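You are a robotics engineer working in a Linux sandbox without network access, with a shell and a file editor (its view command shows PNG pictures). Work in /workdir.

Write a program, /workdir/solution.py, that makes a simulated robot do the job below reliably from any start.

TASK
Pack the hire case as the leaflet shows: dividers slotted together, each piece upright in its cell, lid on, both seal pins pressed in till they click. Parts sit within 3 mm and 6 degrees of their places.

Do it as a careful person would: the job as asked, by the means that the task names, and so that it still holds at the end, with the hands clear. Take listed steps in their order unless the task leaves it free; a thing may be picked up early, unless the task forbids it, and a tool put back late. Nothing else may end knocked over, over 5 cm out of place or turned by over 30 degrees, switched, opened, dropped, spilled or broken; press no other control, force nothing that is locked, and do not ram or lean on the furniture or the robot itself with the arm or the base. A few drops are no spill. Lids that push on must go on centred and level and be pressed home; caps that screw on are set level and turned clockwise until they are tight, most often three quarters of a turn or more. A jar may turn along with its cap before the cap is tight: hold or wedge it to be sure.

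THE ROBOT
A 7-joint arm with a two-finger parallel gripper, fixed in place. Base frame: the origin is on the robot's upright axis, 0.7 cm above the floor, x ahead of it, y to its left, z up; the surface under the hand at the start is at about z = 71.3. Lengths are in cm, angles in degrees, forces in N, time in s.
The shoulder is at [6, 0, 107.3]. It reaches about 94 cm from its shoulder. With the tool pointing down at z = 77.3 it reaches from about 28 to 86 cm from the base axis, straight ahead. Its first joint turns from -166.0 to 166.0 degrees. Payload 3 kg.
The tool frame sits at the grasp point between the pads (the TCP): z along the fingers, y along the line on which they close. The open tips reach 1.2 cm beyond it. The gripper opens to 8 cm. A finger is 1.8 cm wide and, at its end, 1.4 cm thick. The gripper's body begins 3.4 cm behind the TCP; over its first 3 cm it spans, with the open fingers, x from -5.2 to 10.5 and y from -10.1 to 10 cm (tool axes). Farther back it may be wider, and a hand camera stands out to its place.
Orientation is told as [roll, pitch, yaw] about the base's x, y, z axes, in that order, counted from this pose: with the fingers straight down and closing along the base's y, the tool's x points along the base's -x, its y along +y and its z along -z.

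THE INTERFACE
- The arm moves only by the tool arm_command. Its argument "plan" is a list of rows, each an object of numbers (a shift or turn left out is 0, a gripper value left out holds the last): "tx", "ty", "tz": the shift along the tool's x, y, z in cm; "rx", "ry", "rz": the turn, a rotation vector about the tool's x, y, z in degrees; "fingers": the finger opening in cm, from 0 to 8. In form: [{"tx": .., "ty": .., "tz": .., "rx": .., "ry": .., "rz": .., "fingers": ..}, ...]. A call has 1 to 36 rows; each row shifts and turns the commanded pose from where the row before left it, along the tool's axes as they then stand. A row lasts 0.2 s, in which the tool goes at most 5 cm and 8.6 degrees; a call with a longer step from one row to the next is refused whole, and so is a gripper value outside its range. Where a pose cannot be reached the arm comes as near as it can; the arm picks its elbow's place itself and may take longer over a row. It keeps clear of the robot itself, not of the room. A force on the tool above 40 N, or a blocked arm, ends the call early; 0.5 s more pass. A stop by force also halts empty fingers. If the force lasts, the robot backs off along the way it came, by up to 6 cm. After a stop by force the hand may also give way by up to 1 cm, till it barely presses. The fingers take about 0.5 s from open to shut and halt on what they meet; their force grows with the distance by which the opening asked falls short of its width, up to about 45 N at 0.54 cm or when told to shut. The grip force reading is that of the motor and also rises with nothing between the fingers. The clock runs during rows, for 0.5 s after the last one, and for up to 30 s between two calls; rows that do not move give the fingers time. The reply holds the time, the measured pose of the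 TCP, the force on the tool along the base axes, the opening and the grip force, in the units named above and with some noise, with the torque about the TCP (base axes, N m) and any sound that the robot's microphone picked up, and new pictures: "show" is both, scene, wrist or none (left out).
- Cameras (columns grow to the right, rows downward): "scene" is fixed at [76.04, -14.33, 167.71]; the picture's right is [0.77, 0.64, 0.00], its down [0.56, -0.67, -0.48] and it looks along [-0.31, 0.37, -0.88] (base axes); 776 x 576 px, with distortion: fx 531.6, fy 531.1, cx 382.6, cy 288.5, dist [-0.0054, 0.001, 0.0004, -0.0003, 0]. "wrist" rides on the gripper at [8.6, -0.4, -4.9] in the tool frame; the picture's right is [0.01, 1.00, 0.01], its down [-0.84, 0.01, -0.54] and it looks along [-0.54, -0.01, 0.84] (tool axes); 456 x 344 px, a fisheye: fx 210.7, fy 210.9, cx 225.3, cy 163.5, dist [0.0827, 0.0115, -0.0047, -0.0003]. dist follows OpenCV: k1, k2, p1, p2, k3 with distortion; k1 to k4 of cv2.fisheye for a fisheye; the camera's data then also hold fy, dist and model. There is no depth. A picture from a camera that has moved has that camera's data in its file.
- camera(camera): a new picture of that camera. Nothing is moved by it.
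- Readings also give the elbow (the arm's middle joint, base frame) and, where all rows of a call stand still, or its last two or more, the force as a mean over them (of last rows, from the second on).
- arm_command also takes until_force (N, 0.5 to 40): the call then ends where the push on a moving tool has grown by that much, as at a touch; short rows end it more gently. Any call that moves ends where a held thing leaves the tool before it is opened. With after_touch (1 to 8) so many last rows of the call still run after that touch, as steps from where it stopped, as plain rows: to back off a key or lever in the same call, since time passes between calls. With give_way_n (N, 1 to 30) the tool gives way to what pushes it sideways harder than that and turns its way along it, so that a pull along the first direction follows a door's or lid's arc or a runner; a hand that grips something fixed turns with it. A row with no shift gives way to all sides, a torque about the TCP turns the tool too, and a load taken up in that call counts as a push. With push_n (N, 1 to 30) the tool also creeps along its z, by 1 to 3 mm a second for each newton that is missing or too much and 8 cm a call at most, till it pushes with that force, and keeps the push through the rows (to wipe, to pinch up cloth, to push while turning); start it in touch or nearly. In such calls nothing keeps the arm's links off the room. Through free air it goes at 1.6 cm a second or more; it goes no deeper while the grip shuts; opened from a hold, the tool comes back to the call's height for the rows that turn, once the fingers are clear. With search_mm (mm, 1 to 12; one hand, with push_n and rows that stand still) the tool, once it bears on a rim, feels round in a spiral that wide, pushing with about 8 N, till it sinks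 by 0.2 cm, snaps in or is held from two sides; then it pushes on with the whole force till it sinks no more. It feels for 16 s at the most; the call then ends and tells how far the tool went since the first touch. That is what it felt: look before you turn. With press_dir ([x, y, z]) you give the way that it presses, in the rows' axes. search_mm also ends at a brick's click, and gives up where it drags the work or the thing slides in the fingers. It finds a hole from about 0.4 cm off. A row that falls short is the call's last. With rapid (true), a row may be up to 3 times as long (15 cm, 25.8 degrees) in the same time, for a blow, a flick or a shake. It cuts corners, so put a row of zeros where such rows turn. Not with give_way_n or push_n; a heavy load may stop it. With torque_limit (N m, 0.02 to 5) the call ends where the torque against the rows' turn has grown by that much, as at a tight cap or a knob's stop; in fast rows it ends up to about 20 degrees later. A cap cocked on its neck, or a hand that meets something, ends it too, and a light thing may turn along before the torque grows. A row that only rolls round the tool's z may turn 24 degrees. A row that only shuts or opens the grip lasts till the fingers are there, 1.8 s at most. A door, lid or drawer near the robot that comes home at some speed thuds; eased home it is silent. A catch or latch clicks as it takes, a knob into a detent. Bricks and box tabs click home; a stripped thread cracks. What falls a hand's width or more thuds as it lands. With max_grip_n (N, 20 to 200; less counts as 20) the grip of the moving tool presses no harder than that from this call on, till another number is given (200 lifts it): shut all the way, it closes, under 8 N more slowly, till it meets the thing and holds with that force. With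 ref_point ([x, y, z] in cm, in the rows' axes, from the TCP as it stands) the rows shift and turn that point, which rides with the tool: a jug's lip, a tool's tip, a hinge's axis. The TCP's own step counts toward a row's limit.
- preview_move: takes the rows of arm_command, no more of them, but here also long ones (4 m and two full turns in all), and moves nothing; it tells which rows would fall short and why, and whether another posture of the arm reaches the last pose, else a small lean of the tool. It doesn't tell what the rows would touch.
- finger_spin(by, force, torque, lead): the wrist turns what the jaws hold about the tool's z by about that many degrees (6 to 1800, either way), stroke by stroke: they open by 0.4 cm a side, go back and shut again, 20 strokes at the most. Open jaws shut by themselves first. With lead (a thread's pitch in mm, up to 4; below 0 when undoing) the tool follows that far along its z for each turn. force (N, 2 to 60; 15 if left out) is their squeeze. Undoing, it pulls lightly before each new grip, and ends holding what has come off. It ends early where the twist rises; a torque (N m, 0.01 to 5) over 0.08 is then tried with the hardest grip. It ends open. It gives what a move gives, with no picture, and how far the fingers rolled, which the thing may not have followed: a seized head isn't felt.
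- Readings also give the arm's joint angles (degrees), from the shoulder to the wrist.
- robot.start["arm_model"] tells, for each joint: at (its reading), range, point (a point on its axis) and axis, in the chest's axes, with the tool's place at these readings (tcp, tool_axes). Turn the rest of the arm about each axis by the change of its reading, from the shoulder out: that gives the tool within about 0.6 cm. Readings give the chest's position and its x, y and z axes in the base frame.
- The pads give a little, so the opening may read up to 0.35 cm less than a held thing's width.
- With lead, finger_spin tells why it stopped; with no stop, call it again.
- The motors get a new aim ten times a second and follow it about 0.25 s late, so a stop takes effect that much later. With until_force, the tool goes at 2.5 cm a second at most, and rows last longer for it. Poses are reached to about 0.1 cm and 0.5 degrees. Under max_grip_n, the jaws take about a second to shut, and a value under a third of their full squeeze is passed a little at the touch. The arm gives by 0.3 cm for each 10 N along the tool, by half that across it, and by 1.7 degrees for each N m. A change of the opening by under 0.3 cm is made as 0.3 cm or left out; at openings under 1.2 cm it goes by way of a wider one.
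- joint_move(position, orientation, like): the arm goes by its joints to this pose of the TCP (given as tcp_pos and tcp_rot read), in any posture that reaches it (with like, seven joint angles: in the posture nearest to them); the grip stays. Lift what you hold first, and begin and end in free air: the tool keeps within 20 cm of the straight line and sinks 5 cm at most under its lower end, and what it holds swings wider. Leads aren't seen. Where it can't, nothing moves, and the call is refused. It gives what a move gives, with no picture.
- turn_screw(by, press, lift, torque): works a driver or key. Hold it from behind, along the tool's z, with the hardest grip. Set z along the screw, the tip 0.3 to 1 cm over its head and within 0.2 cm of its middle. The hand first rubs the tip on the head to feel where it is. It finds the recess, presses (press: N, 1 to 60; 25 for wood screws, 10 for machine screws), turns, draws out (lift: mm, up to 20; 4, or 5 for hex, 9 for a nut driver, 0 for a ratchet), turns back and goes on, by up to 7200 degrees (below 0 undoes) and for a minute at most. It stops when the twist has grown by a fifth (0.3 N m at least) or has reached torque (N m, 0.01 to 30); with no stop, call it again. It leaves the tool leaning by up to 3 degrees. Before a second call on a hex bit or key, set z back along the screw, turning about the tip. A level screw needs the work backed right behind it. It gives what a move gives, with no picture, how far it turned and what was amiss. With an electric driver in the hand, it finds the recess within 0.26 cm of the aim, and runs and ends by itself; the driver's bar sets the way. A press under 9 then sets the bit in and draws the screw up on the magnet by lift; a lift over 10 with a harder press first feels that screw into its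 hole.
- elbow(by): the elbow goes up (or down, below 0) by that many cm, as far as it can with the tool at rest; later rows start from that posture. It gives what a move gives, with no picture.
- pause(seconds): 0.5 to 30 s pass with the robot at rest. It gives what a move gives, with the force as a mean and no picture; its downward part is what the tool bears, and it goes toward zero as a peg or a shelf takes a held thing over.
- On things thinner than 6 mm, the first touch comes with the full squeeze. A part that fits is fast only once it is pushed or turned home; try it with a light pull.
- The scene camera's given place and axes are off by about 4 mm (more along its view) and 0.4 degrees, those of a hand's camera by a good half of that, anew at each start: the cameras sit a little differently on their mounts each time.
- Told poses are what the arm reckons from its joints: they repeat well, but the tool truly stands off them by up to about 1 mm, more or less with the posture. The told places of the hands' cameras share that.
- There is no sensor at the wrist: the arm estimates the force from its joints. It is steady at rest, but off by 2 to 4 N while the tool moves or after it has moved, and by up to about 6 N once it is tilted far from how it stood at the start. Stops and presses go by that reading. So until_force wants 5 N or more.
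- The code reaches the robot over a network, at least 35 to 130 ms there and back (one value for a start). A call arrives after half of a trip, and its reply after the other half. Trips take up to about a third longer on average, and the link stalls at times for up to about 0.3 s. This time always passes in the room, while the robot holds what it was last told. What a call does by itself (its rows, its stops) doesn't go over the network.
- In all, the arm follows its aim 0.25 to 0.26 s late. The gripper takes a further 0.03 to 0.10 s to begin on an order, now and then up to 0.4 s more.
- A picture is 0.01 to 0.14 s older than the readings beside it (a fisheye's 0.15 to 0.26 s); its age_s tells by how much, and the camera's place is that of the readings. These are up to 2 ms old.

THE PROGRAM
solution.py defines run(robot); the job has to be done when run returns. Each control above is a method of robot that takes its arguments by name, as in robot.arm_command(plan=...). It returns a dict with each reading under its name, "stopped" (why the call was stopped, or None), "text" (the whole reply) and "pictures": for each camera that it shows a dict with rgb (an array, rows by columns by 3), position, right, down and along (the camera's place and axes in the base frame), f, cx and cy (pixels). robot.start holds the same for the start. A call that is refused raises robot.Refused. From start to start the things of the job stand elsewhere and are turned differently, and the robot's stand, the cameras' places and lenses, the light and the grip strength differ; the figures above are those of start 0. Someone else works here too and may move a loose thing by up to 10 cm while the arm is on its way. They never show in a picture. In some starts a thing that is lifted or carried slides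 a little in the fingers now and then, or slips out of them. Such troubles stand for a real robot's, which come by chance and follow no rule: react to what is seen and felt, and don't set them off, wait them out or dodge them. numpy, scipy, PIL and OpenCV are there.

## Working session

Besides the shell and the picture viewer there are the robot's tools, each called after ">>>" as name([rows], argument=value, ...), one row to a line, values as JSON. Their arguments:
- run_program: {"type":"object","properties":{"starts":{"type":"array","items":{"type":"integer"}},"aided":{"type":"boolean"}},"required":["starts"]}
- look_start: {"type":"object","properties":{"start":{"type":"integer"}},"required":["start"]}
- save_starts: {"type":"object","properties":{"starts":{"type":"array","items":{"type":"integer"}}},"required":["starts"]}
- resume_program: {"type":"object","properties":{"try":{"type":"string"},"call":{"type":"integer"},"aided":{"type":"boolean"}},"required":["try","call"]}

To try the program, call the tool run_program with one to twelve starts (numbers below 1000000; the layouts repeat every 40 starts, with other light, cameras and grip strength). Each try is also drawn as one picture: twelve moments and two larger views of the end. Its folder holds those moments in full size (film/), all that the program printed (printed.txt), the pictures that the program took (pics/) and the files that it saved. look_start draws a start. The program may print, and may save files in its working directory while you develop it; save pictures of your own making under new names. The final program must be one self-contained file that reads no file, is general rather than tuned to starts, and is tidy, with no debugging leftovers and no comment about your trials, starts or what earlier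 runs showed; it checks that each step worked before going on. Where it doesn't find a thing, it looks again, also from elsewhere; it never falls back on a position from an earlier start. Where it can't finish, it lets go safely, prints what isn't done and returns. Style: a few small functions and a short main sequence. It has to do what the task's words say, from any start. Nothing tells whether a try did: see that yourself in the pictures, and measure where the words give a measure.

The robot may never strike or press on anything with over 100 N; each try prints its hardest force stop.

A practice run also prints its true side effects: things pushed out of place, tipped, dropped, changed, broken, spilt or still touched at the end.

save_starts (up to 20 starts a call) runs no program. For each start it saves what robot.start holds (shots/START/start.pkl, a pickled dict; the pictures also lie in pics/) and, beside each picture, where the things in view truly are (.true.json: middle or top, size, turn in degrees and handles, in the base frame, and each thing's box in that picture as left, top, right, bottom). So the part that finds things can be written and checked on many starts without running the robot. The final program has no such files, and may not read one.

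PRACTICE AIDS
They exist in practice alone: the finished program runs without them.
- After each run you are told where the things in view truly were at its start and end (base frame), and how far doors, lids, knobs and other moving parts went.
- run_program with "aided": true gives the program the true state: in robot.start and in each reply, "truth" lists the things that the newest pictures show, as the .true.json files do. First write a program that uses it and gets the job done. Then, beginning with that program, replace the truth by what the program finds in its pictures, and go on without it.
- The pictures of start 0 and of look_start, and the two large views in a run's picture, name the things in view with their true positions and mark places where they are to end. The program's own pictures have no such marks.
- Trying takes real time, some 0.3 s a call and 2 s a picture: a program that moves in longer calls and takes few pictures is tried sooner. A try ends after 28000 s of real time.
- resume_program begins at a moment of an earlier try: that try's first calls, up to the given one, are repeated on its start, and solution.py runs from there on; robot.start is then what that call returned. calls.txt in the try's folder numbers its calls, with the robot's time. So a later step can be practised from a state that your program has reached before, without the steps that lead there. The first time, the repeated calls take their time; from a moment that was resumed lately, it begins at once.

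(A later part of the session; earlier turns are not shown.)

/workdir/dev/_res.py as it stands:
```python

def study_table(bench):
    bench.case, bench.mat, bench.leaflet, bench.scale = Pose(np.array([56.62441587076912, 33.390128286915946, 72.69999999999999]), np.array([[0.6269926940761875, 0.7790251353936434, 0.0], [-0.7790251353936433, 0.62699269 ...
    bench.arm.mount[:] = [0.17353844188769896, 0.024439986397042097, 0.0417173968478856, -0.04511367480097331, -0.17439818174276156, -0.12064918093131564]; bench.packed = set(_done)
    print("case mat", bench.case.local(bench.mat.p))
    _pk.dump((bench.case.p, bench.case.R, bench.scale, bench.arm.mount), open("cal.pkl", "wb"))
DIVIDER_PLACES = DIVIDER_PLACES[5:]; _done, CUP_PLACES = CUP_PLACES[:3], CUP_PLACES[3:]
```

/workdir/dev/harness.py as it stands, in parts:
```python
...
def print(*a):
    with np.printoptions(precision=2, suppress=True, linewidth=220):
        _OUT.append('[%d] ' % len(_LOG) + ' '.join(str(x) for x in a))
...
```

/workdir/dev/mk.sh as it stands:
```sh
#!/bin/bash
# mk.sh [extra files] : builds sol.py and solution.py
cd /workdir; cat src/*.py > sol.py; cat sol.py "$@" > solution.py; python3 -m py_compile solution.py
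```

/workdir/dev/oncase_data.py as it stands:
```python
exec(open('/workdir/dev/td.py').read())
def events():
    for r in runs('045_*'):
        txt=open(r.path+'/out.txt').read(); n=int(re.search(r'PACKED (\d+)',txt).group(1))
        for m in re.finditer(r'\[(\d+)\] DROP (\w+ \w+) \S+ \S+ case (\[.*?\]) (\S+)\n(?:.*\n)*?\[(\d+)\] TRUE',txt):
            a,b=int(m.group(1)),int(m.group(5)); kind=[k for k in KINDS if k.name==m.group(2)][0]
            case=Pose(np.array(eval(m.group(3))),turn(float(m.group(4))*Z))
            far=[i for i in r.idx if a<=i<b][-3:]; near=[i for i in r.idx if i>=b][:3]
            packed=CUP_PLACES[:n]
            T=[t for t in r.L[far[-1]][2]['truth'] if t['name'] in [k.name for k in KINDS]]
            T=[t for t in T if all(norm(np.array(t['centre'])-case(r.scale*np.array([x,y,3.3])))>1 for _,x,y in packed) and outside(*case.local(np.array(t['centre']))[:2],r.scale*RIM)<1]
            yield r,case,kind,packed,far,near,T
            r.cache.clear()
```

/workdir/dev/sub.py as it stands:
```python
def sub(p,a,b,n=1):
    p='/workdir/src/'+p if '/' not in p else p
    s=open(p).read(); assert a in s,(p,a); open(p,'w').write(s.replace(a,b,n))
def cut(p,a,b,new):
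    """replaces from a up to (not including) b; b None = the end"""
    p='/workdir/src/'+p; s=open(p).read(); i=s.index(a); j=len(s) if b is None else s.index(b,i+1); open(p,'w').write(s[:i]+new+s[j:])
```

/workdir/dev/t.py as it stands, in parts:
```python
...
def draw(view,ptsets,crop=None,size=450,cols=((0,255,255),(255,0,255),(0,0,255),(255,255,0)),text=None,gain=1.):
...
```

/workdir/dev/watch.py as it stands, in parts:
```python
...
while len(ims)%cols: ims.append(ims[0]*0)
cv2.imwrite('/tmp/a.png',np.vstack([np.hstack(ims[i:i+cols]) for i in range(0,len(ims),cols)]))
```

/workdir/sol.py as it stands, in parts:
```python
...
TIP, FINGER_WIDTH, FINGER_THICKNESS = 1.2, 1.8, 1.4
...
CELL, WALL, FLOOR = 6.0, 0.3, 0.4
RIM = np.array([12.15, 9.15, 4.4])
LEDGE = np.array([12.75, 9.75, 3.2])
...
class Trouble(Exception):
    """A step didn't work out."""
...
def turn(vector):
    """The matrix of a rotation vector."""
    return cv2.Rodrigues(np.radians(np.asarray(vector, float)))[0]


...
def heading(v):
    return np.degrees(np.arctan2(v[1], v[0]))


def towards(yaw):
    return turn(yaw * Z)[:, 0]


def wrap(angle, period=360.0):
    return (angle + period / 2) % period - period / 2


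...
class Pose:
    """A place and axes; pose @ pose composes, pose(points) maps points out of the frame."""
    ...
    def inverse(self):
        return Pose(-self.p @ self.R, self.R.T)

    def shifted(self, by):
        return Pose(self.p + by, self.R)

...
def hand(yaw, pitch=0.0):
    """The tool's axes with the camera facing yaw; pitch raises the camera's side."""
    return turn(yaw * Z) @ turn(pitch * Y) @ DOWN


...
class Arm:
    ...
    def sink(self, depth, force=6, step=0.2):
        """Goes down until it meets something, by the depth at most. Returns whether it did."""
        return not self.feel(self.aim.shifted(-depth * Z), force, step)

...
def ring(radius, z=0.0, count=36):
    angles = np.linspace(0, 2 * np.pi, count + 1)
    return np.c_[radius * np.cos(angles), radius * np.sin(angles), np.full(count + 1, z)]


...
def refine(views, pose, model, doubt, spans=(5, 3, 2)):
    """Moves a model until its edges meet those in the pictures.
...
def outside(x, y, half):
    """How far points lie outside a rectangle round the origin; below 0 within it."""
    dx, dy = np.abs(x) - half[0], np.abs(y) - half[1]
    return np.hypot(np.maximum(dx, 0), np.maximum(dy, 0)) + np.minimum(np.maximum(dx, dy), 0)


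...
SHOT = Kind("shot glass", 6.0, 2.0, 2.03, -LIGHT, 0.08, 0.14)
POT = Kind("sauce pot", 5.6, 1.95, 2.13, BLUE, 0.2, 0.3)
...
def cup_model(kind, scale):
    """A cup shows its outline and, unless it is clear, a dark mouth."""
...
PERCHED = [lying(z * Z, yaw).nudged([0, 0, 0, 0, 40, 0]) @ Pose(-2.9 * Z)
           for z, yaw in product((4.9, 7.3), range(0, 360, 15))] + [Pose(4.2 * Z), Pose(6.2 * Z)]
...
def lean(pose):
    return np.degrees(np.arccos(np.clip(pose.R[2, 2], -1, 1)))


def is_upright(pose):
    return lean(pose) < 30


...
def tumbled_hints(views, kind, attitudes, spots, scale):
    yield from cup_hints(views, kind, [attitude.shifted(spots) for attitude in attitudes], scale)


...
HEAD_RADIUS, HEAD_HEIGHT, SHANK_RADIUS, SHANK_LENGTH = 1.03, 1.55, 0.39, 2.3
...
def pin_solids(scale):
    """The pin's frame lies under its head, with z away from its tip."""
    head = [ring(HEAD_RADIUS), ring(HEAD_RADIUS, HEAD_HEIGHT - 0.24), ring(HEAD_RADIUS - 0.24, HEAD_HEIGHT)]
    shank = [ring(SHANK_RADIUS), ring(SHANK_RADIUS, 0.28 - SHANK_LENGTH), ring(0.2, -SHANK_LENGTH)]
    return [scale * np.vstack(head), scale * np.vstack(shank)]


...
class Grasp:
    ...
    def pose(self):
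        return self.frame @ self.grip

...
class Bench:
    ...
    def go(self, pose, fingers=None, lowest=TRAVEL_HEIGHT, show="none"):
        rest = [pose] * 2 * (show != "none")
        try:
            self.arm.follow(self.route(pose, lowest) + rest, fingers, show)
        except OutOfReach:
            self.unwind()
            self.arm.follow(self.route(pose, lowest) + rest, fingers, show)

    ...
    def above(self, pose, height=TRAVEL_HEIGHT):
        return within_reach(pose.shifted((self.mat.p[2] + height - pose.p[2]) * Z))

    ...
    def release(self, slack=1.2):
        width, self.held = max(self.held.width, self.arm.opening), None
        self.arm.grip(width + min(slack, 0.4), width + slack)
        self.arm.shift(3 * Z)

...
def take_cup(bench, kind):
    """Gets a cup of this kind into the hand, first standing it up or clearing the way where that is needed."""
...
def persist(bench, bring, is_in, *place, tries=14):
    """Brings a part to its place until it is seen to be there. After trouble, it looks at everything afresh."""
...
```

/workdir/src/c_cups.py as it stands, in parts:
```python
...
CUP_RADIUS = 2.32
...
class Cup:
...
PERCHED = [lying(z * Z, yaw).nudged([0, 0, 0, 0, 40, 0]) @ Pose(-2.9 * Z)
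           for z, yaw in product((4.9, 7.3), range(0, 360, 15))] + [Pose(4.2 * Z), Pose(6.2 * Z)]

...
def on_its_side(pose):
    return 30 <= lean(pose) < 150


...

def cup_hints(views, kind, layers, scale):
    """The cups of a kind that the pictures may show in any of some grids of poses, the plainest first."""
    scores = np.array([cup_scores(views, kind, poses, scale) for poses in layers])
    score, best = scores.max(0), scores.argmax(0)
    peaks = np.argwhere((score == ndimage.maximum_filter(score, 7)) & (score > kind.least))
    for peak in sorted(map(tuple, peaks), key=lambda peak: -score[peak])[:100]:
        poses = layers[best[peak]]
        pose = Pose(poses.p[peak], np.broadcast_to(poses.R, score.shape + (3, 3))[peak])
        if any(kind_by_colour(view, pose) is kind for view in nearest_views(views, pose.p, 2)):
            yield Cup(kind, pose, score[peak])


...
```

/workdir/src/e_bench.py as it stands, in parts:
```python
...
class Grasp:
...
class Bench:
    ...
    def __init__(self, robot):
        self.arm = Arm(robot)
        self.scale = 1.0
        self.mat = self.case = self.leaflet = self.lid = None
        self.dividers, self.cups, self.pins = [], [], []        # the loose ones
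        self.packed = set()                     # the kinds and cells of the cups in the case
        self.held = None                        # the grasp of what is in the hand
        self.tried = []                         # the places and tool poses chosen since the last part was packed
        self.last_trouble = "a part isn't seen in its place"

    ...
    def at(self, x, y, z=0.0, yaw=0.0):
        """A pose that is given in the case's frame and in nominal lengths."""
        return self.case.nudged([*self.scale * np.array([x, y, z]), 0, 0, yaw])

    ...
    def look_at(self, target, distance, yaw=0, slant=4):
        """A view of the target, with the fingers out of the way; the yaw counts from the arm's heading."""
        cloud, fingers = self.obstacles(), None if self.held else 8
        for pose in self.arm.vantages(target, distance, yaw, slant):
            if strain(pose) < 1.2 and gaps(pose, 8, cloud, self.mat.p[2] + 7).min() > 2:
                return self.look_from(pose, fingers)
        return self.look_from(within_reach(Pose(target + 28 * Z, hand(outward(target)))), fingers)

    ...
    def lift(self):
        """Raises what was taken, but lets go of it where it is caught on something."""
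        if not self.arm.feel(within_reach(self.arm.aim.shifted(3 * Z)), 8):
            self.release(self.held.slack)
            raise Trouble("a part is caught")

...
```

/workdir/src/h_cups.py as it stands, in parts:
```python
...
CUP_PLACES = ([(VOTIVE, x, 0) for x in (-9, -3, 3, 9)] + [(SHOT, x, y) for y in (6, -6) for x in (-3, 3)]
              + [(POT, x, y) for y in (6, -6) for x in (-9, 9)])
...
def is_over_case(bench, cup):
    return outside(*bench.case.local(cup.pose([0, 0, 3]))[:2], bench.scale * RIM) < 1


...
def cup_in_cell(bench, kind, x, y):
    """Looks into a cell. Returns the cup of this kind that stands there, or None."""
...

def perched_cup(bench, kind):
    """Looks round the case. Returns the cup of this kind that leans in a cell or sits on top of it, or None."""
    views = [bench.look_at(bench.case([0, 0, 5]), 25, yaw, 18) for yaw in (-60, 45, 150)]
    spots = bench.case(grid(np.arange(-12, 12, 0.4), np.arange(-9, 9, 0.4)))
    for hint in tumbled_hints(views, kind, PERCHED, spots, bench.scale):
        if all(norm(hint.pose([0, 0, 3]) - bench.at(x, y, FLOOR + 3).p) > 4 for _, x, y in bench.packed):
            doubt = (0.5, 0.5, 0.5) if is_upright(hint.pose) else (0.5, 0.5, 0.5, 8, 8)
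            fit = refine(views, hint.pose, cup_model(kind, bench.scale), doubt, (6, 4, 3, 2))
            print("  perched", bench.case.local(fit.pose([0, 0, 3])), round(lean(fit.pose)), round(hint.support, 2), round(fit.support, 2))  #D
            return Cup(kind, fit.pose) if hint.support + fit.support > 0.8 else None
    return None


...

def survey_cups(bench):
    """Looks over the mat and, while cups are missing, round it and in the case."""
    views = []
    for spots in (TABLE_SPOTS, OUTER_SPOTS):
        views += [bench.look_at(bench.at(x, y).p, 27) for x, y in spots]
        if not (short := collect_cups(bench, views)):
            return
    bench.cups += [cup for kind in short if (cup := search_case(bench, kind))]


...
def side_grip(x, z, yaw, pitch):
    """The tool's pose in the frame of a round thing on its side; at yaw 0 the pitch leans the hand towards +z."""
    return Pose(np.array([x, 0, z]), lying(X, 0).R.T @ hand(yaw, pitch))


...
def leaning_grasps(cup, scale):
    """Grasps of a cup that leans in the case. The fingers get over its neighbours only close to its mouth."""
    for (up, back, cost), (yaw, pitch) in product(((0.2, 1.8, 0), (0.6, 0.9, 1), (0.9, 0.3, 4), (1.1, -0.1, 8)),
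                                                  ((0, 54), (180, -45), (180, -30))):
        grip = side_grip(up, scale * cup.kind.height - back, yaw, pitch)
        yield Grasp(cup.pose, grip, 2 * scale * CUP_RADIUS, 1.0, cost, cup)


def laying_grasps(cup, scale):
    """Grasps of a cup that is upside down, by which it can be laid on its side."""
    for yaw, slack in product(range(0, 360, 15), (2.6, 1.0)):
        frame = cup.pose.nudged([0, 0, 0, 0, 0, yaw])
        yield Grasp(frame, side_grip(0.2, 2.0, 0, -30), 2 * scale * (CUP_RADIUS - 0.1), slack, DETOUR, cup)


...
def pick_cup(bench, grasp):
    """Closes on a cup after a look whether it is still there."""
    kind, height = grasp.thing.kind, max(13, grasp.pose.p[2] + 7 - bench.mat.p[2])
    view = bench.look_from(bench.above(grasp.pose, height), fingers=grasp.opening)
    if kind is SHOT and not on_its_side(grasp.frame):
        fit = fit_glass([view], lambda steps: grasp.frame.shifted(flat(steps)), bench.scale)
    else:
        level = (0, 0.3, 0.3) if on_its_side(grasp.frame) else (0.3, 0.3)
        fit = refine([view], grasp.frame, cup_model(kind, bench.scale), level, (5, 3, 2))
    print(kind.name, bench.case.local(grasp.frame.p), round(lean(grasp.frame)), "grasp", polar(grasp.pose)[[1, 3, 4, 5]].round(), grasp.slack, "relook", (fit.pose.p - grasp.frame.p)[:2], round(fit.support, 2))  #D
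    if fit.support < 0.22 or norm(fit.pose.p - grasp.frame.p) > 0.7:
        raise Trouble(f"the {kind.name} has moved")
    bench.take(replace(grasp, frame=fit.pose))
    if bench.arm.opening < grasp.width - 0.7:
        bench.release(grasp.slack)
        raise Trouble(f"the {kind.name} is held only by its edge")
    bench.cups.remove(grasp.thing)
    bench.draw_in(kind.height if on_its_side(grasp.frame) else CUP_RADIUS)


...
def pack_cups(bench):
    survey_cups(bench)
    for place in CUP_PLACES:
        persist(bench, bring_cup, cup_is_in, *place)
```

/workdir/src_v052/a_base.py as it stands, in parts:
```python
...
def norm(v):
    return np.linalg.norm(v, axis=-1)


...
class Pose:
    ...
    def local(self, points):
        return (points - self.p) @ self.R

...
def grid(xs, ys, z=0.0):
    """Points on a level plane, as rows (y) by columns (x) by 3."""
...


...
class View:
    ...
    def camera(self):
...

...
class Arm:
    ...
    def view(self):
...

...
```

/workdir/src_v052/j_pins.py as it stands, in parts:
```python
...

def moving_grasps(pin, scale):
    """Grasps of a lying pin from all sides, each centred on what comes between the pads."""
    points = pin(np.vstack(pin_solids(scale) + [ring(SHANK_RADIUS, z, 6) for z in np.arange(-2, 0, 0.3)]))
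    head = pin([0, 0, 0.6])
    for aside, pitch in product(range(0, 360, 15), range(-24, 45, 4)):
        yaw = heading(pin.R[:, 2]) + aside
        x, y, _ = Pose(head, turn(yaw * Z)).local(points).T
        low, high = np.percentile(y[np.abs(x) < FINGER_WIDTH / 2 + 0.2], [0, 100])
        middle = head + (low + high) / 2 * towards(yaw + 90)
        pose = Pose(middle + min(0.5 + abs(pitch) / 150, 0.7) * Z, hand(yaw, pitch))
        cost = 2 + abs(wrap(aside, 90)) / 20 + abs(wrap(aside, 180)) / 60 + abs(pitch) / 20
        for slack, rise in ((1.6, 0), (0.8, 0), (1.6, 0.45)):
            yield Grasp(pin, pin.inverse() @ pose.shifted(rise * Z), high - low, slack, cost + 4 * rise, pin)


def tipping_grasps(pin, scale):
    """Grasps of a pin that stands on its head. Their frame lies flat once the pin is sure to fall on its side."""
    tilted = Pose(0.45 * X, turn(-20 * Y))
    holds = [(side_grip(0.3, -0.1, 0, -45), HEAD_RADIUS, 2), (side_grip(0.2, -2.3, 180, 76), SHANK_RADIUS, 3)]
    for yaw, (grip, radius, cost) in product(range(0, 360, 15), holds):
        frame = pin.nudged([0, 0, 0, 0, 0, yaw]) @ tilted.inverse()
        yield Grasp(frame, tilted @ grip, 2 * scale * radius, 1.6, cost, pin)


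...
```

```bash
cd /workdir && cat > /tmp/f7.py <<'E'
exec(open('/workdir/dev/oncase_data.py').read())
prev=None; rows=[]
for r,case,kind,packed,far,near,T in events():
    if prev and prev[0] is r and kind is SHOT:
        new=[t for t in T if all(norm(np.subtract(t['centre'],u['centre']))>1 for u in prev[2])]
        if new and (new[0]['tilt']>5 or case.local(np.array(new[0]['centre']))[2]>5):
            row=[]
            for a,b in zip(prev[1],far):
                va,vb=r.view(a),r.view(b)
                d=vb.colour-va.colour; d-=np.median(d,(0,1)); d=cv2.GaussianBlur(d,(0,0),.8)
                crop=case(grid([-14,14],[-10,10],5).reshape(-1,3))
                row.append(draw(vb,[np.array(new[0]['centre'])],crop=crop,size=260,text=r.k))
                keep=vb.data['rgb']; vb.data['rgb']=np.clip(128+400*d,0,255).astype(np.uint8)
                row.append(draw(vb,[np.array(new[0]['centre'])],crop=crop,size=260,text=round(float(norm(va.camera.p-vb.camera.p)),2))); vb.data['rgb']=keep
            rows.append(np.hstack(row))
    prev=(r,far,T)
print(len(rows)); cv2.imwrite('/tmp/a.png',np.vstack(rows[:4]))
E
rm -f /tmp/a.png; timeout 570 python3 /tmp/f7.py; grep -n "^class View" -A75 src/a_base.py
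```

```text
8
145:class View:
146-    """A picture with its camera. Colours are logarithms, so that light only adds to them."""
147-
148-    def __init__(self, picture, mount=None, tool=None, opening=None):
149-        self.data, self.tool = picture, tool
150-        self.mount = np.zeros(6) if mount is None else mount
151-        axes = np.array([picture["right"], picture["down"], picture["along"]]).T
152-        self.told = Pose(np.array(picture["position"]), Rotation.from_matrix(axes).as_matrix())
153-        self.colour = cv2.GaussianBlur(np.log(picture["rgb"].astype(np.float32) + 12), (0, 0), 0.6)
154-        self.clear = self._clear_pixels(opening)
155-        self.usual = np.median(self.colour[self.clear > 0], 0)
156-
157-    @property
158-    def camera(self):
159-        return self.told.nudged(self.mount)
160-
161-    @cached_property
162-    def grain(self):
163-        """The direction of the edge at each pixel, however faint it is, as a vector at twice its normal's angle."""
164-        dx, dy = (cv2.Scharr(self.colour @ LIGHT, -1, *order) for order in ((1, 0), (0, 1)))
165-        tensor = cv2.GaussianBlur(np.dstack([dx * dx - dy * dy, 2 * dx * dy, dx * dx + dy * dy]), (0, 0), 0.7)
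166-        return tensor[..., :2] / (tensor[..., 2:] + 2 * np.median(tensor[self.clear > 0, 2]) + 1e-9)
167-
168-    def project(self, points):
169-        x, y, z = np.moveaxis(self.camera.local(points), -1, 0)
170-        data, k = self.data, self.data["dist"]
171-        r = np.hypot(x, y) + 1e-9
172-        if data["model"] == "fisheye":
173-            t = np.minimum(np.arctan2(r, z), 1.5)
174-            gain = t * np.polyval([k[3], k[2], k[1], k[0], 1], t * t) / r
175-        else:
176-            t = np.minimum(r / np.maximum(z, 1e-3), 1.5)
177-            gain = t * np.polyval([k[4], k[1], k[0], 1], t * t) / r
178-        return np.stack([data["f"] * gain * x + data["cx"], data["fy"] * gain * y + data["cy"]], -1)
179-
180-    def shows(self, pixels):
181-        return sample(self.clear, pixels) > 0.99
182-
183-    def blot(self, mask, points):
184-        """Zeroes the mask where the convex hull of the points appears."""
185-        hull = cv2.convexHull(np.round(self.project(points)).astype(np.int32))
186-        cv2.fillConvexPoly(mask, hull, 0)
187-
188-    def _clear_pixels(self, opening):
189-        """1 where the picture shows the room: not its border, its black corners or the hand."""
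190-        dark = cv2.blur(self.data["rgb"].max(2), (5, 5)) < 12
191-        patches = ndimage.label(dark)[0]
192-        corners = patches[[0, 0, -1, -1], [0, -1, 0, -1]]
193-        mask = np.float32(~(dark & np.isin(patches, corners)))
194-        if self.tool is not None:
195-            for solid in hand_solids(opening):
196-                self.blot(mask, self.tool(solid))
197-        return cv2.erode(mask, np.ones((9, 9)), borderValue=0)
198-
199-
200-def box_corners(xs, ys, zs):
201-    return np.array(list(product(xs, ys, zs)), float)
202-
203-
204-def hand_solids(opening):
205-    """Convex pieces of the fingers and of the palm, in the tool's frame."""
206-    solids = [box_corners((-2.4, 2.4), (y, y + 2), (-3.4, -7)) for y in range(-10, 10, 2)]
207-    for side in (-1, 1):
208-        inner = opening / 2 - 0.1
209-        tip = box_corners((-1, 1), side * (inner + np.array([0, 1.7])), (TIP, -0.9))
210-        root = box_corners((-1.2, 1.2), side * (inner + np.array([0, 2.9])), (-2.4, -3.8))
211-        solids += [tip, np.vstack([tip[1::2], root])]
212-    return solids
213-
214-
215-# ---------------------------------------------------------------- the arm
216-
217-def hand(yaw, pitch=0.0):
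218-    """The tool's axes with the camera facing yaw; pitch raises the camera's side."""
219-    return turn(yaw * Z) @ turn(pitch * Y) @ DOWN
220-
```

View /tmp/a.png

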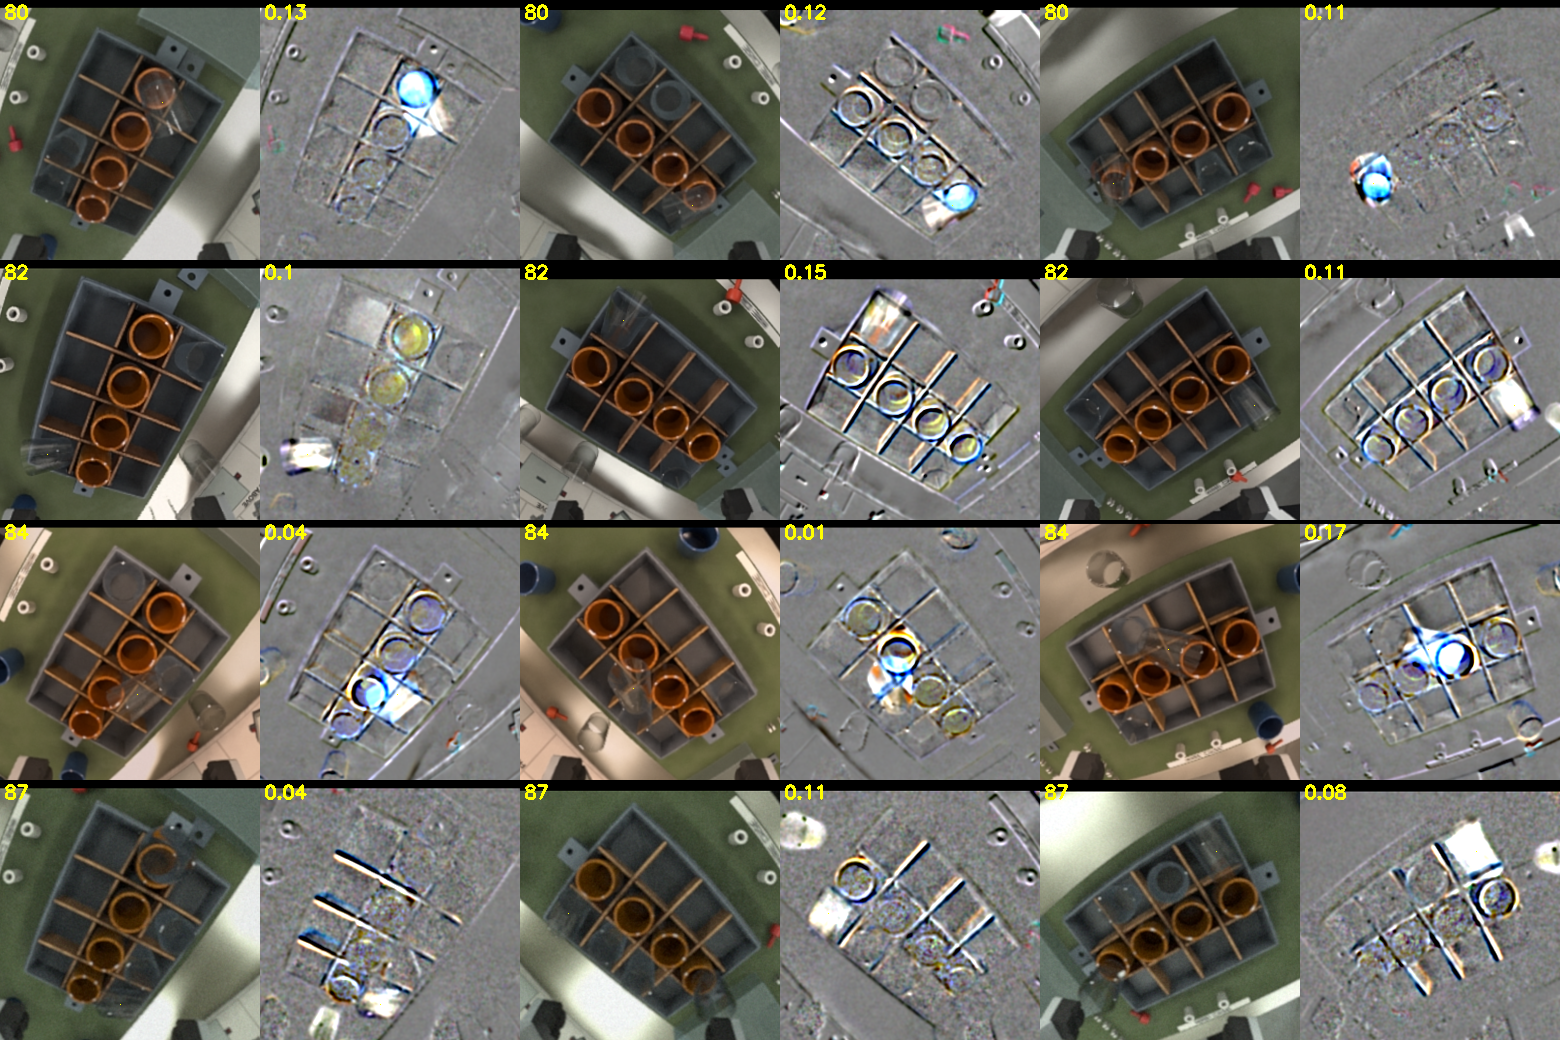

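```bash
cd /workdir; cat > /tmp/f8.py <<'E'
exec(open('/workdir/dev/oncase_data.py').read())
from copy import copy
cv2.setNumThreads(1)
MODE=sys.argv[1]
def hazy(view,earlier):
    now,then=view.colour[...,2],earlier.colour[...,2]
    if MODE=='dil': paler=now-cv2.dilate(then,np.ones((3,3)))-np.median(now-then)
    else: paler=cv2.morphologyEx(now-then-np.median(now-then),cv2.MORPH_OPEN,np.ones((5,5)))
    if MODE=='med': paler=cv2.medianBlur(cv2.medianBlur(now-then-np.median(now-then),5),5)
    v=copy(view); v.colour,v.usual=np.float32(np.tanh(paler.clip(0)/.15)[...,None]*Z/2),0
    return v
P2=PERCHED+[Pose(3.2*Z)]
first=None; rows=[]
for r,case,kind,packed,far,near,T in events():
    if not first or first[0] is not r: first=(r,far,T); continue
    if kind is not SHOT: continue
    s=r.scale; new=[t for t in T if all(norm(np.subtract(t['centre'],u['centre']))>1 for u in first[2])]
    loc=lambda t:case.local(np.array(t['centre']))
    pk=[case(s*np.array([x,y,FLOOR+3])) for _,x,y in packed]+[np.array(t['centre']) for t in T if t['tilt']<5 and loc(t)[2]<4]
    new=[t for t in new if t['tilt']>=5 or loc(t)[2]>4]
    V=[hazy(r.view(b),r.view(a)) for a,b in zip(first[1],far)]
    spots=case(grid(np.arange(-16,16,0.4),np.arange(-9,9,0.4))); out=None
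    for h in tumbled_hints(V,POT,P2,spots,s):
        if all(norm(h.pose([0,0,3])-p)>4 for p in pk):
            doubt=(0.5,0.5,0.5) if is_upright(h.pose) else (0.5,0.5,0.5,8,8)
            fit=refine(V,h.pose,cup_model(POT,s),doubt,(6,4,3,2))
            out=(case.local(fit.pose([0,0,2.8])).round(1).tolist(),round(lean(fit.pose)),round(float(h.support),2),round(float(fit.support),2))
            row=[]
            for v in V:
                v.data=dict(v.data,rgb=np.uint8(np.dstack([v.colour[...,2]*500]*3)))
                row.append(draw(v,[fit.pose(cup_model(POT,s)(v,fit.pose)[0][0][:,0])],crop=case(grid([-14,14],[-10,10],5).reshape(-1,3)),size=200,text=r.k,cols=((0,0,255),)))
            rows.append(np.hstack(row)); break
    print(r.k,[(loc(t).round(1).tolist(),t['tilt']) for t in new],'=>',out,flush=True)
if len(rows)%2: rows.append(0*rows[0])
cv2.imwrite('/tmp/a_%s.png'%MODE,np.vstack([np.hstack(rows[k:k+2]) for k in range(0,len(rows),2)]))
E
(timeout 560 python3 /tmp/f8.py dil > /tmp/o1.txt 2>&1 &) ; timeout 560 python3 /tmp/f8.py med > /tmp/o2.txt 2>&1; sleep 3; cat /tmp/o1.txt; echo; cat /tmp/o2.txt
```

```text
80 [] => None
80 [([-7.6, 1.0, 8.0], 62)] => ([-7.4, 1.4, 7.3], 44, 0.52, 0.26)
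82 [([9.0, -6.4, 5.1], 45)] => ([8.9, -6.4, 4.6], 55, 0.43, 0.35)
82 [([9.1, -6.4, 5.0], 44)] => ([8.6, -6.5, 5.1], 52, 0.4, 0.31)
84 [([0.7, 2.7, 7.2], 54)] => ([1.0, 2.5, 7.3], 50, 0.42, 0.34)
84 [([0.7, 2.7, 7.2], 55)] => ([0.9, 2.6, 7.4], 51, 0.42, 0.33)
87 [] => None
87 [([9.5, 5.7, 5.1], 119)] => ([9.2, 5.7, 4.6], 64, 0.48, 0.31)
92 [] => None
92 [] => None
114 [] => None
114 [([2.4, 5.4, 4.1], 141)] => None
120 [([8.9, 5.2, 4.8], 47)] => ([9.4, 5.6, 4.3], 52, 0.46, 0.27)
120 [([-10.0, 0.7, 7.9], 56), ([8.9, 5.2, 4.8], 47)] => ([9.3, 5.5, 4.4], 50, 0.48, 0.3)
121 [([9.0, -6.3, 4.9], 45)] => ([8.7, -6.6, 4.7], 54, 0.46, 0.29)
121 [([9.0, -6.3, 4.9], 45), ([-9.5, -1.3, 8.9], 0)] => ([8.7, -6.5, 4.9], 55, 0.43, 0.31)

80 [] => None
80 [([-7.6, 1.0, 8.0], 62)] => ([-7.3, 1.3, 7.4], 49, 0.51, 0.19)
82 [([9.0, -6.4, 5.1], 45)] => ([8.5, -6.3, 5.2], 48, 0.45, 0.29)
82 [([9.1, -6.4, 5.0], 44)] => ([8.7, -6.5, 5.0], 54, 0.39, 0.25)
84 [([0.7, 2.7, 7.2], 54)] => ([0.9, 2.3, 7.3], 47, 0.46, 0.19)
84 [([0.7, 2.7, 7.2], 55)] => ([1.0, 2.5, 7.5], 53, 0.48, 0.19)
87 [] => None
87 [([9.5, 5.7, 5.1], 119)] => ([9.3, 6.7, 4.3], 46, 0.47, 0.21)
92 [] => ([8.1, 4.0, 7.2], 57, 0.31, 0.17)
92 [] => ([-15.2, -8.4, 7.0], 46, 0.32, 0.2)
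114 [] => None
114 [([2.4, 5.4, 4.1], 141)] => ([3.1, 5.2, 4.9], 46, 0.42, 0.23)
120 [([8.9, 5.2, 4.8], 47)] => ([8.4, 5.4, 3.7], 61, 0.48, 0.51)
120 [([-10.0, 0.7, 7.9], 56), ([8.9, 5.2, 4.8], 47)] => ([9.4, 5.6, 4.3], 54, 0.45, 0.29)
121 [([9.0, -6.3, 4.9], 45)] => ([8.7, -6.5, 4.9], 57, 0.41, 0.26)
121 [([9.0, -6.3, 4.9], 45), ([-9.5, -1.3, 8.9], 0)] => ([8.7, -6.6, 4.4], 57, 0.41, 0.29)
```

```bash
cd /workdir && cp -r src src_v062 && python3 - <<'E'
exec(open('/workdir/dev/sub.py').read())
cut('h_cups.py','def perched_cup','def survey_cups','''def case_views(bench):
    return [bench.look_at(bench.case([0, 0, 5]), 25, yaw, 18) for yaw in (-60, 45, 150)]


def perched_cup(bench, kind):
    """Looks round the case. Returns the cup of this kind that leans in a cell or sits on top of it, or None."""
    views, likeness, least = case_views(bench), kind, 0.8
    if kind is SHOT:
        views, likeness, least = list(map(with_blue_glass, views, bench.without_glass)), POT, 0.6
    spots = bench.case(grid(np.arange(-16, 16, 0.4), np.arange(-9, 9, 0.4)))
    for hint in tumbled_hints(views, likeness, PERCHED, spots, bench.scale):
        if all(norm(hint.pose([0, 0, 3]) - bench.at(x, y, FLOOR + 3).p) > 4 for _, x, y in bench.packed):
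            doubt = (0.5, 0.5, 0.5) if is_upright(hint.pose) else (0.5, 0.5, 0.5, 8, 8)
            fit = refine(views, hint.pose, cup_model(likeness, bench.scale), doubt, (6, 4, 3, 2))
            print("  perched", bench.case.local(fit.pose([0, 0, 3])), round(lean(fit.pose)), round(hint.support, 2), round(fit.support, 2))  #D
            return Cup(kind, fit.pose) if hint.support + fit.support > least else None
    return None


def search_case(bench, kind):
    """A cup of this kind that has fallen into or onto the case, or None."""
    cups = (cup_in_cell(bench, kind, *place[1:]) for place in CUP_PLACES if place not in bench.packed)
    return next(filter(None, cups), None) or perched_cup(bench, kind)


''')
sub('h_cups.py','''    return outside(*bench.case.local(cup.pose([0, 0, 3]))[:2], bench.scale * RIM) < 1
''','''    x, y, z = bench.case.local(cup.pose([0, 0, 3]))
    return outside(x, y, bench.scale * RIM) < 1 or z > RIM[2]
''')
sub('h_cups.py','''    """Closes on a cup after a look whether it is still there."""''','''    """Closes on a cup after a look whether it is still there, which one view can't tell of glass over the case."""''')
sub('h_cups.py','''    if kind is SHOT and not on_its_side(grasp.frame):
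''','''    if kind is SHOT and is_over_case(bench, grasp.thing):
        fit = grasp.thing
    elif kind is SHOT and not on_its_side(grasp.frame):
''')
sub('h_cups.py','''    for place in CUP_PLACES:
        persist(''','''    for place in CUP_PLACES:
        if place[0] is SHOT and not bench.without_glass:
            bench.without_glass = case_views(bench)
        persist(''')
cut('h_cups.py','    for (up, back, cost), (yaw, pitch) in product','def laying_grasps','''    holds = (0.2, 1.8, 0), (0.6, 0.9, 1), (0.9, 0.3, 4), (1.1, -0.1, 8)
    for (up, back, cost), (yaw, pitch), slack in product(holds, ((0, 54), (180, -45), (180, -30)), (1.8, 1.0)):
        grip = side_grip(up, scale * cup.kind.height - back, yaw, pitch)
        yield Grasp(cup.pose, grip, 2 * scale * CUP_RADIUS, slack, cost, cup)


''')
sub('c_cups.py','[Pose(4.2 * Z), Pose(6.2 * Z)]','[Pose(z * Z) for z in (3.2, 4.2, 6.2)]')
sub('c_cups.py','def cup_hints(','''def with_blue_glass(view, earlier):
    """The view, changed to show new clear glass like a pot: blue where it is paler than one taken there earlier."""
    now, then = view.colour[..., 2], earlier.colour[..., 2]
    paler = now - cv2.dilate(then, np.ones((3, 3))) - np.median(now - then)
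    view.colour, view.usual = np.float32(np.tanh(paler.clip(0) / 0.15)[..., None] * Z / 2), 0
    return view


def cup_hints(''')
sub('e_bench.py','''        self.held = None   ''','''        self.without_glass = []                 # views of the case before clear glass has come near it
        self.held = None   ''')
sub('e_bench.py','self.arm.aim.shifted(3 * Z)), 8):','self.arm.aim.shifted(3 * Z)), 13):')
cut('j_pins.py','def moving_grasps','def tipping_grasps','''def moving_grasps(pin, scale):
    """Grasps of a lying pin, at its head from all sides or across its shank, centred on what is between the pads."""
    points = pin(np.vstack(pin_solids(scale) + [ring(SHANK_RADIUS, z, 8) for z in np.arange(-2, 0, 0.3)]))
    holds = [(0.6, aside, 2) for aside in range(0, 360, 15)] + [(-1.3, aside, 4) for aside in (0, 180)]
    for (along, aside, penalty), pitch in product(holds, range(-24, 45, 4)):
        spot, yaw = pin([0, 0, along]), heading(pin.R[:, 2]) + aside
        x, y, _ = Pose(spot, turn(yaw * Z)).local(points).T
        low, high = np.percentile(y[np.abs(x) < FINGER_WIDTH / 2 + 0.2], [0, 100])
        middle = spot + (low + high) / 2 * towards(yaw + 90)
        pose = Pose(middle + min(0.5 + abs(pitch) / 150, 0.7) * Z, hand(yaw, pitch))
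        cost = penalty + abs(wrap(aside, 90)) / 20 + abs(wrap(aside, 180)) / 60 + abs(pitch) / 20
        for slack, rise in ((1.6, 0), (0.8, 0), (1.6, 0.45)):
            yield Grasp(pin, pin.inverse() @ pose.shifted(rise * Z), high - low, slack, cost + 4 * rise, pin)


''')
E
dev/mk.sh; python3 dev/final.py; cat dev/inj_case2.py dev/res.py dev/res_pin2.py; cat src/i_lid.py
```

```text
unused var differs {'zoom'}
unused var feature {'shown'}
2431 lines; over 120: 0 prints: 2


_bring_cup, _dropped = bring_cup, set()
def bring_cup(bench, kind, x, y):
    n = CUP_PLACES.index((kind, x, y))
    rng = np.random.default_rng(int(abs(bench.mat.p[0]) * 1e4) + n)
    if n in _dropped or n not in (2, 3, 8, 9):
        return _bring_cup(bench, kind, x, y)
    _dropped.add(n)
    take_cup(bench, kind)
    a, b, speed = (rng.uniform(-9, 3), rng.choice([-6, 6]) + rng.uniform(-1.5, 1.5), 0.7) if n < 8 else (rng.choice([-9, 9]) + rng.choice([-1.4, 1.4]), -6 + rng.uniform(-1.5, 1), 0.3)
    if kind is SHOT:
        (_, a, b), speed = CUP_PLACES[rng.integers(6, 12)], 0.2
    over = bench.above(Pose(bench.at(a, b).p, bench.held.frame.R) @ bench.held.grip, 13)
    way = towards(bench.case.yaw + rng.uniform(90, 180)) * speed
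    bench.go(over.shifted(-1.5 * way))
    rows = rows_through([bench.arm.aim.shifted(k * way) for k in range(4)])
    rows[2]["fingers"] = 6.5
    bench.arm._command("arm_command", plan=rows); bench.arm.aim = bench.arm.pose
    print("DROP", kind.name, round(a, 1), round(b, 1))
    bench.held = None; bench.arm.shift(3 * Z)
    bench.look_at(bench.case([0, 0, 5]), 30, 0, 10)
    for t in bench.arm.reply["truth"]:
        c = np.array(t["centre"])
        if t["name"] == kind.name and all(norm(c - bench.at(a, b, 3.3).p) > 1 for _, a, b in bench.packed) and outside(*bench.case.local(c)[:2], RIM) < 3:
            print("TRUE", bench.case.local(c), t["tilt"])
    raise Trouble("let go for practice")
def close_case(bench): pass
def seal_case(bench): pass
# usage: res.py RUN ndividers_done ncups_done [lid_done]
exec(open('/workdir/dev/td.py').read())
r=Run(sys.argv[1]); nd,nc=int(sys.argv[2]),int(sys.argv[3]); mat=mat_of(r); leaf='None'
P=lambda q:'Pose(np.array(%r), np.array(%r))'%(q.p.tolist(),q.R.tolist())
if os.path.exists(r.path+'/cal2.pkl'):
    a=pickle.load(open(r.path+'/cal2.pkl','rb')); mat=Pose(*a[:2]); leaf=P(Pose(*a[2:]))
open('/workdir/dev/_res.py','w').write(f'''
def study_table(bench):
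    bench.case, bench.mat, bench.leaflet, bench.scale = {P(r.case)}, {P(mat)}, {leaf}, {float(r.scale)}
    bench.arm.mount[:] = {r.mount.tolist()}; bench.packed = set(_done)
    print("case mat", bench.case.local(bench.mat.p))
    _pk.dump((bench.case.p, bench.case.R, bench.scale, bench.arm.mount), open("cal.pkl", "wb"))
DIVIDER_PLACES = DIVIDER_PLACES[{nd}:]; _done, CUP_PLACES = CUP_PLACES[:{nc}], CUP_PLACES[{nc}:]
''')

def seal_case(bench):
    for side in (-1, 1):
        persist(bench, bring_pin, pin_is_in, side)


# ---------------------------------------------------------------- step 4: the lid

LID_DOUBT = (0.3, 0.3, 0.3, 2, 2, 1)


def lid_grasps(lid, scale):
    """Grasps of the handle by its sides or, less good, by its ends."""
    for yaw, pitch in product((0, 90, 180, 270), (3, 12, -12, 24, 36)):
        grip = Pose((scale * (LID[2] + 0.5) + TIP) * Z, hand(yaw, pitch))
        by_ends = yaw in (90, 270)
        yield Grasp(lid, grip, 2 * scale * HANDLE[0 if by_ends else 1], 2.4, abs(pitch) / 12 + 4 * by_ends)


def take_lid(bench):
    """Lifts the lid by its handle, first drawing its tab out from under the case's ledge."""
    arm, scale = bench.arm, bench.scale
    views = locate_lid(bench)
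    grasp = bench.choose(lid_grasps(bench.lid, scale), 0.3)
    views.append(bench.look_from(bench.above(grasp.pose, 15), fingers=8))
    fit = refine(views, bench.lid, lid_model(scale), (0.3, 0.3, 0.1, 0.5, 0.5, 1), (3, 2))
    if refine(views[-1:], fit.pose, lid_model(scale), (0.1, 0.1), (2,)).support < 0.4:
        raise Trouble("the lid has moved")
    bench.go(bench.above(grasp.pose, 11), fingers=grasp.opening)
    bench.take(replace(grasp, frame=fit.pose))
    away = 3 * unit(flat(fit.pose.p - bench.case.p)) * (bench.case.local(fit.pose.p)[2] < 1)
    bench.lid = bench.held.frame = fit.pose.shifted(away)
    for step in (0.8 * Z, away + 0.2 * Z, 4 * Z):
        arm.feel(within_reach(arm.aim.shifted(step)), 10)
    bench.go(bench.above(arm.aim, 20))


def bring_lid(bench):
    bench.track_case([bench.look_at(bench.case([0, 0, 4]), 22, yaw) for yaw in (-80, 80)])
    take_lid(bench)
    places = [bench.at(0, 0, LEDGE[2], yaw) for yaw in (0, 180)]
    place = min(places, key=lambda at: abs(wrap(at.yaw - bench.load().yaw)) / 90 + strain(at @ bench.held.grip))
    bench.go((place @ bench.held.grip).shifted(7 * Z), lowest=20)
    if not bench.seat(place, 0.7):
        bench.let_go()
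        for cup in CUP_PLACES:
            cup_is_in(bench, *cup)
        raise Trouble("the lid doesn't go on")
    bench.release(2.4)


def lid_is_on(bench):
    place = bench.at(0, 0, LEDGE[2])
    views = [bench.look_at(bench.case([0, 0, 6]), 22, yaw) for yaw in (90, 0)]
    fit = refine(views, place, lid_model(bench.scale), LID_DOUBT, (5, 3, 2))
    print("  lid on", place.local(fit.pose.p), turn_vector(place.R.T @ fit.pose.R), round(fit.support, 2))  #D
    if fit.support > 0.55:
        bench.lid = fit.pose
    return fit.support > 0.55 and norm(fit.pose.p - place.p) < 0.5 and lean(fit.pose) < 1.8


def close_case(bench):
    persist(bench, bring_lid, lid_is_on)
```

```bash
cd /workdir && cat dev/res_pins.py dev/_pic.py; python3 dev/res.py 062_start156 5 12; cat > dev/_x.py <<'E'


def pack_cups(bench): pass
def close_case(bench):
    bench.lid = bench.at(0, 0, LEDGE[2])
def seal_case(bench):
    persist(bench, bring_pin, pin_is_in, 1)
E
dev/mk.sh dev/_res.py dev/_pic.py dev/_x.py dev/harness.py; sed -n 438,441p runs/062_start156/calls.txt
```

```text
def pack_dividers(bench): pass
def pack_cups(bench): pass
def close_case(bench): bench.lid = bench.at(0, 0, LEDGE[2])
def seal_case(bench):
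    persist(bench, bring_pin, pin_is_in, 1)
_init = Arm.__init__
def _init2(self, robot):
    if "wrist" not in (robot.start.get("pictures") or {}):
        robot.start = dict(robot.start, pictures=robot.camera(camera="wrist")["pictures"])
    _init(self, robot)
Arm.__init__ = _init2
438 1103.0 s arm_command
439 1104.8 s arm_command
440 1107.5 s arm_command
441 1112.1 s arm_command
```

>>> resume_program(try="062_start156", call=439, aided=true)

```text
start 156: the program ran to its end; ended at 1254 s after 54 calls; force stops 0; side effects: none; picture: runs/063_start156/film.png
truly, at the start (base frame, cm): long divider middle [25.5, 57.3, 74.5], turned 135.0 degrees; long divider middle [27.3, 59.1, 74.5], turned 136.0 degrees; short divider middle [17.8, 53.0, 74.5], turned 139.0 degrees; short divider middle [23.1, 51.4, 74.5], turned 133.0 degrees; short divider middle [23.6, 55.5, 74.5], turned 136.0 degrees; shot glass middle [56.8, 23.5, 75.6], turned -83.0 degrees; shot glass middle [82.1, 11.6, 75.0], turned -21.0 degrees; shot glass middle [72.1, 2.4, 75.0], turned 47.0 degrees; shot glass middle [78.1, 27.9, 75.6], turned -40.0 degrees; votive glass middle [74.4, 15.3, 75.5], turned -136.0 degrees; votive glass middle [75.7, 35.5, 75.5], turned -100.0 degrees; votive glass middle [46.7, 24.0, 75.5], turned 2.0 degrees; votive glass middle [88.0, 17.5, 74.9], turned -128.0 degrees; sauce pot middle [70.4, 10.2, 75.4], turned -140.0 degrees; sauce pot middle [70.3, 29.4, 75.4], turned 113.0 degrees; sauce pot middle [70.9, 22.3, 75.4], turned -103.0 degrees
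truly, at the end (base frame, cm): long divider middle [57.2, 46.3, 74.9], turned 136.0 degrees; long divider middle [53.0, 42.0, 74.9], turned 136.0 degrees; short divider middle [50.9, 48.3, 74.9], turned 46.0 degrees; short divider middle [59.4, 40.1, 74.9], turned 46.0 degrees; short divider middle [55.1, 44.2, 74.9], turned 46.0 degrees; shot glass middle [61.4, 46.3, 75.9], turned -67.0 degrees; shot glass middle [48.8, 41.8, 75.9], turned 10.0 degrees; shot glass middle [57.1, 50.4, 75.9], turned 93.0 degrees; shot glass middle [53.1, 37.9, 75.9], turned 6.0 degrees; votive glass middle [57.2, 42.1, 75.8], turned -135.0 degrees; votive glass middle [53.0, 46.2, 75.8], turned -84.0 degrees; votive glass middle [48.7, 50.4, 75.8], turned 18.0 degrees; votive glass middle [61.5, 37.8, 75.8], turned -67.0 degrees; sauce pot middle [57.4, 33.6, 75.7], turned -110.0 degrees; sauce pot middle [65.7, 42.3, 75.7], turned 129.0 degrees; sauce pot middle [52.8, 54.6, 75.7], turned -70.0 degrees
cpu 13 calls 55 pics 12
```

```bash
cd /workdir && cut -c1-170 runs/063_start156/out.txt; cat > dev/inj_glass.py <<'E'


_bring_cup, _dropped = bring_cup, set()
def bring_cup(bench, kind, x, y):
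    n = CUP_PLACES.index((kind, x, y))
    rng = np.random.default_rng(int(abs(bench.mat.p[0]) * 1e4) + n)
    if n == 8: raise RuntimeError("the test ends here")
    if n in _dropped or n not in (4, 6, 7):
        return _bring_cup(bench, kind, x, y)
    _dropped.add(n)
    take_cup(bench, kind)
    a, b, h = {4: (rng.uniform(-9, 9), rng.uniform(-3.5, 3.5), 12.5), 6: (rng.choice([-9, 9]) + rng.choice([-1.6, 1.6]), rng.choice([-6, 6]) + rng.uniform(-1.5, 1.5), 12),
               7: (14.6, rng.uniform(-0.6, 0.6), 9.0) if rng.random() < 0.5 else (3 + rng.choice([-1.6, 1.6]), -6.5, 11)}[n]
    over = bench.above(Pose(bench.at(a, b).p, bench.held.frame.R) @ bench.held.grip, 14)
    bench.go(over); bench.arm.sink(14 - h)
    bench.release()
    print("DROP", kind.name, round(a, 1), round(b, 1))
    bench.look_at(bench.case([0, 0, 5]), 30, 0, 10)
    for t in bench.arm.reply["truth"]:
        c = np.array(t["centre"])
        if t["name"] == kind.name and all(norm(c - bench.at(a, b, 3.3).p) > 1 for _, a, b in bench.packed) and outside(*bench.case.local(c)[:2], RIM) < 4:
            print("TRUE", bench.case.local(c), t["tilt"])
    raise Trouble("let go for practice")
E
dev/mk.sh dev/inj_glass.py dev/harness.py
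```

```text
[2] case mat [-2.74 -4.31  0.  ]
[4]   lid at [ 0.27 -0.25 -0.04] 0.17 0.83
[7] pin [ -3.22 -13.92   0.99] -76 90 0.92
[9]   grasp [ 1.11  0.   -1.3 ] [ 45.  53.  75.  15.   6. -23.] 0.8 1.6 7.0 relook [ 0.    0.07 -0.09] 0.93
[14]   aside [ 24.66 -14.98   0.99] [17. 59. 75. 88. 24. -1.]
[19]   down [-0.02  0.03  0.03] [ 0.11 -0.1  -0.27] 0.64
[25] pin [ 24.73 -15.06   0.99] -30 90 0.99
[28]   grasp [0.6 0.  1.1] [ 15.  59.  74. -89.  50.   1.] 2.0 3.0 0 relook [ 0.   -0.02 -0.07] 0.98
[37]   down [0.09 0.06 0.59] [-0.15  0.1  -0.17] 1.98
[41]   down [0.04 0.   0.76] [-0.15  0.3  -0.17] 1.98
[45]   down [ 0.16 -0.01 -0.15] [-0.   -0.1  -0.09] 1.98
[48]   seen [ 0.12 -0.08  1.03] 1.0
[52]   pressed [ 0.07  0.04 -0.08] snap
[53] The case is packed and sealed.
cpu 13 calls 55 pics 12
```

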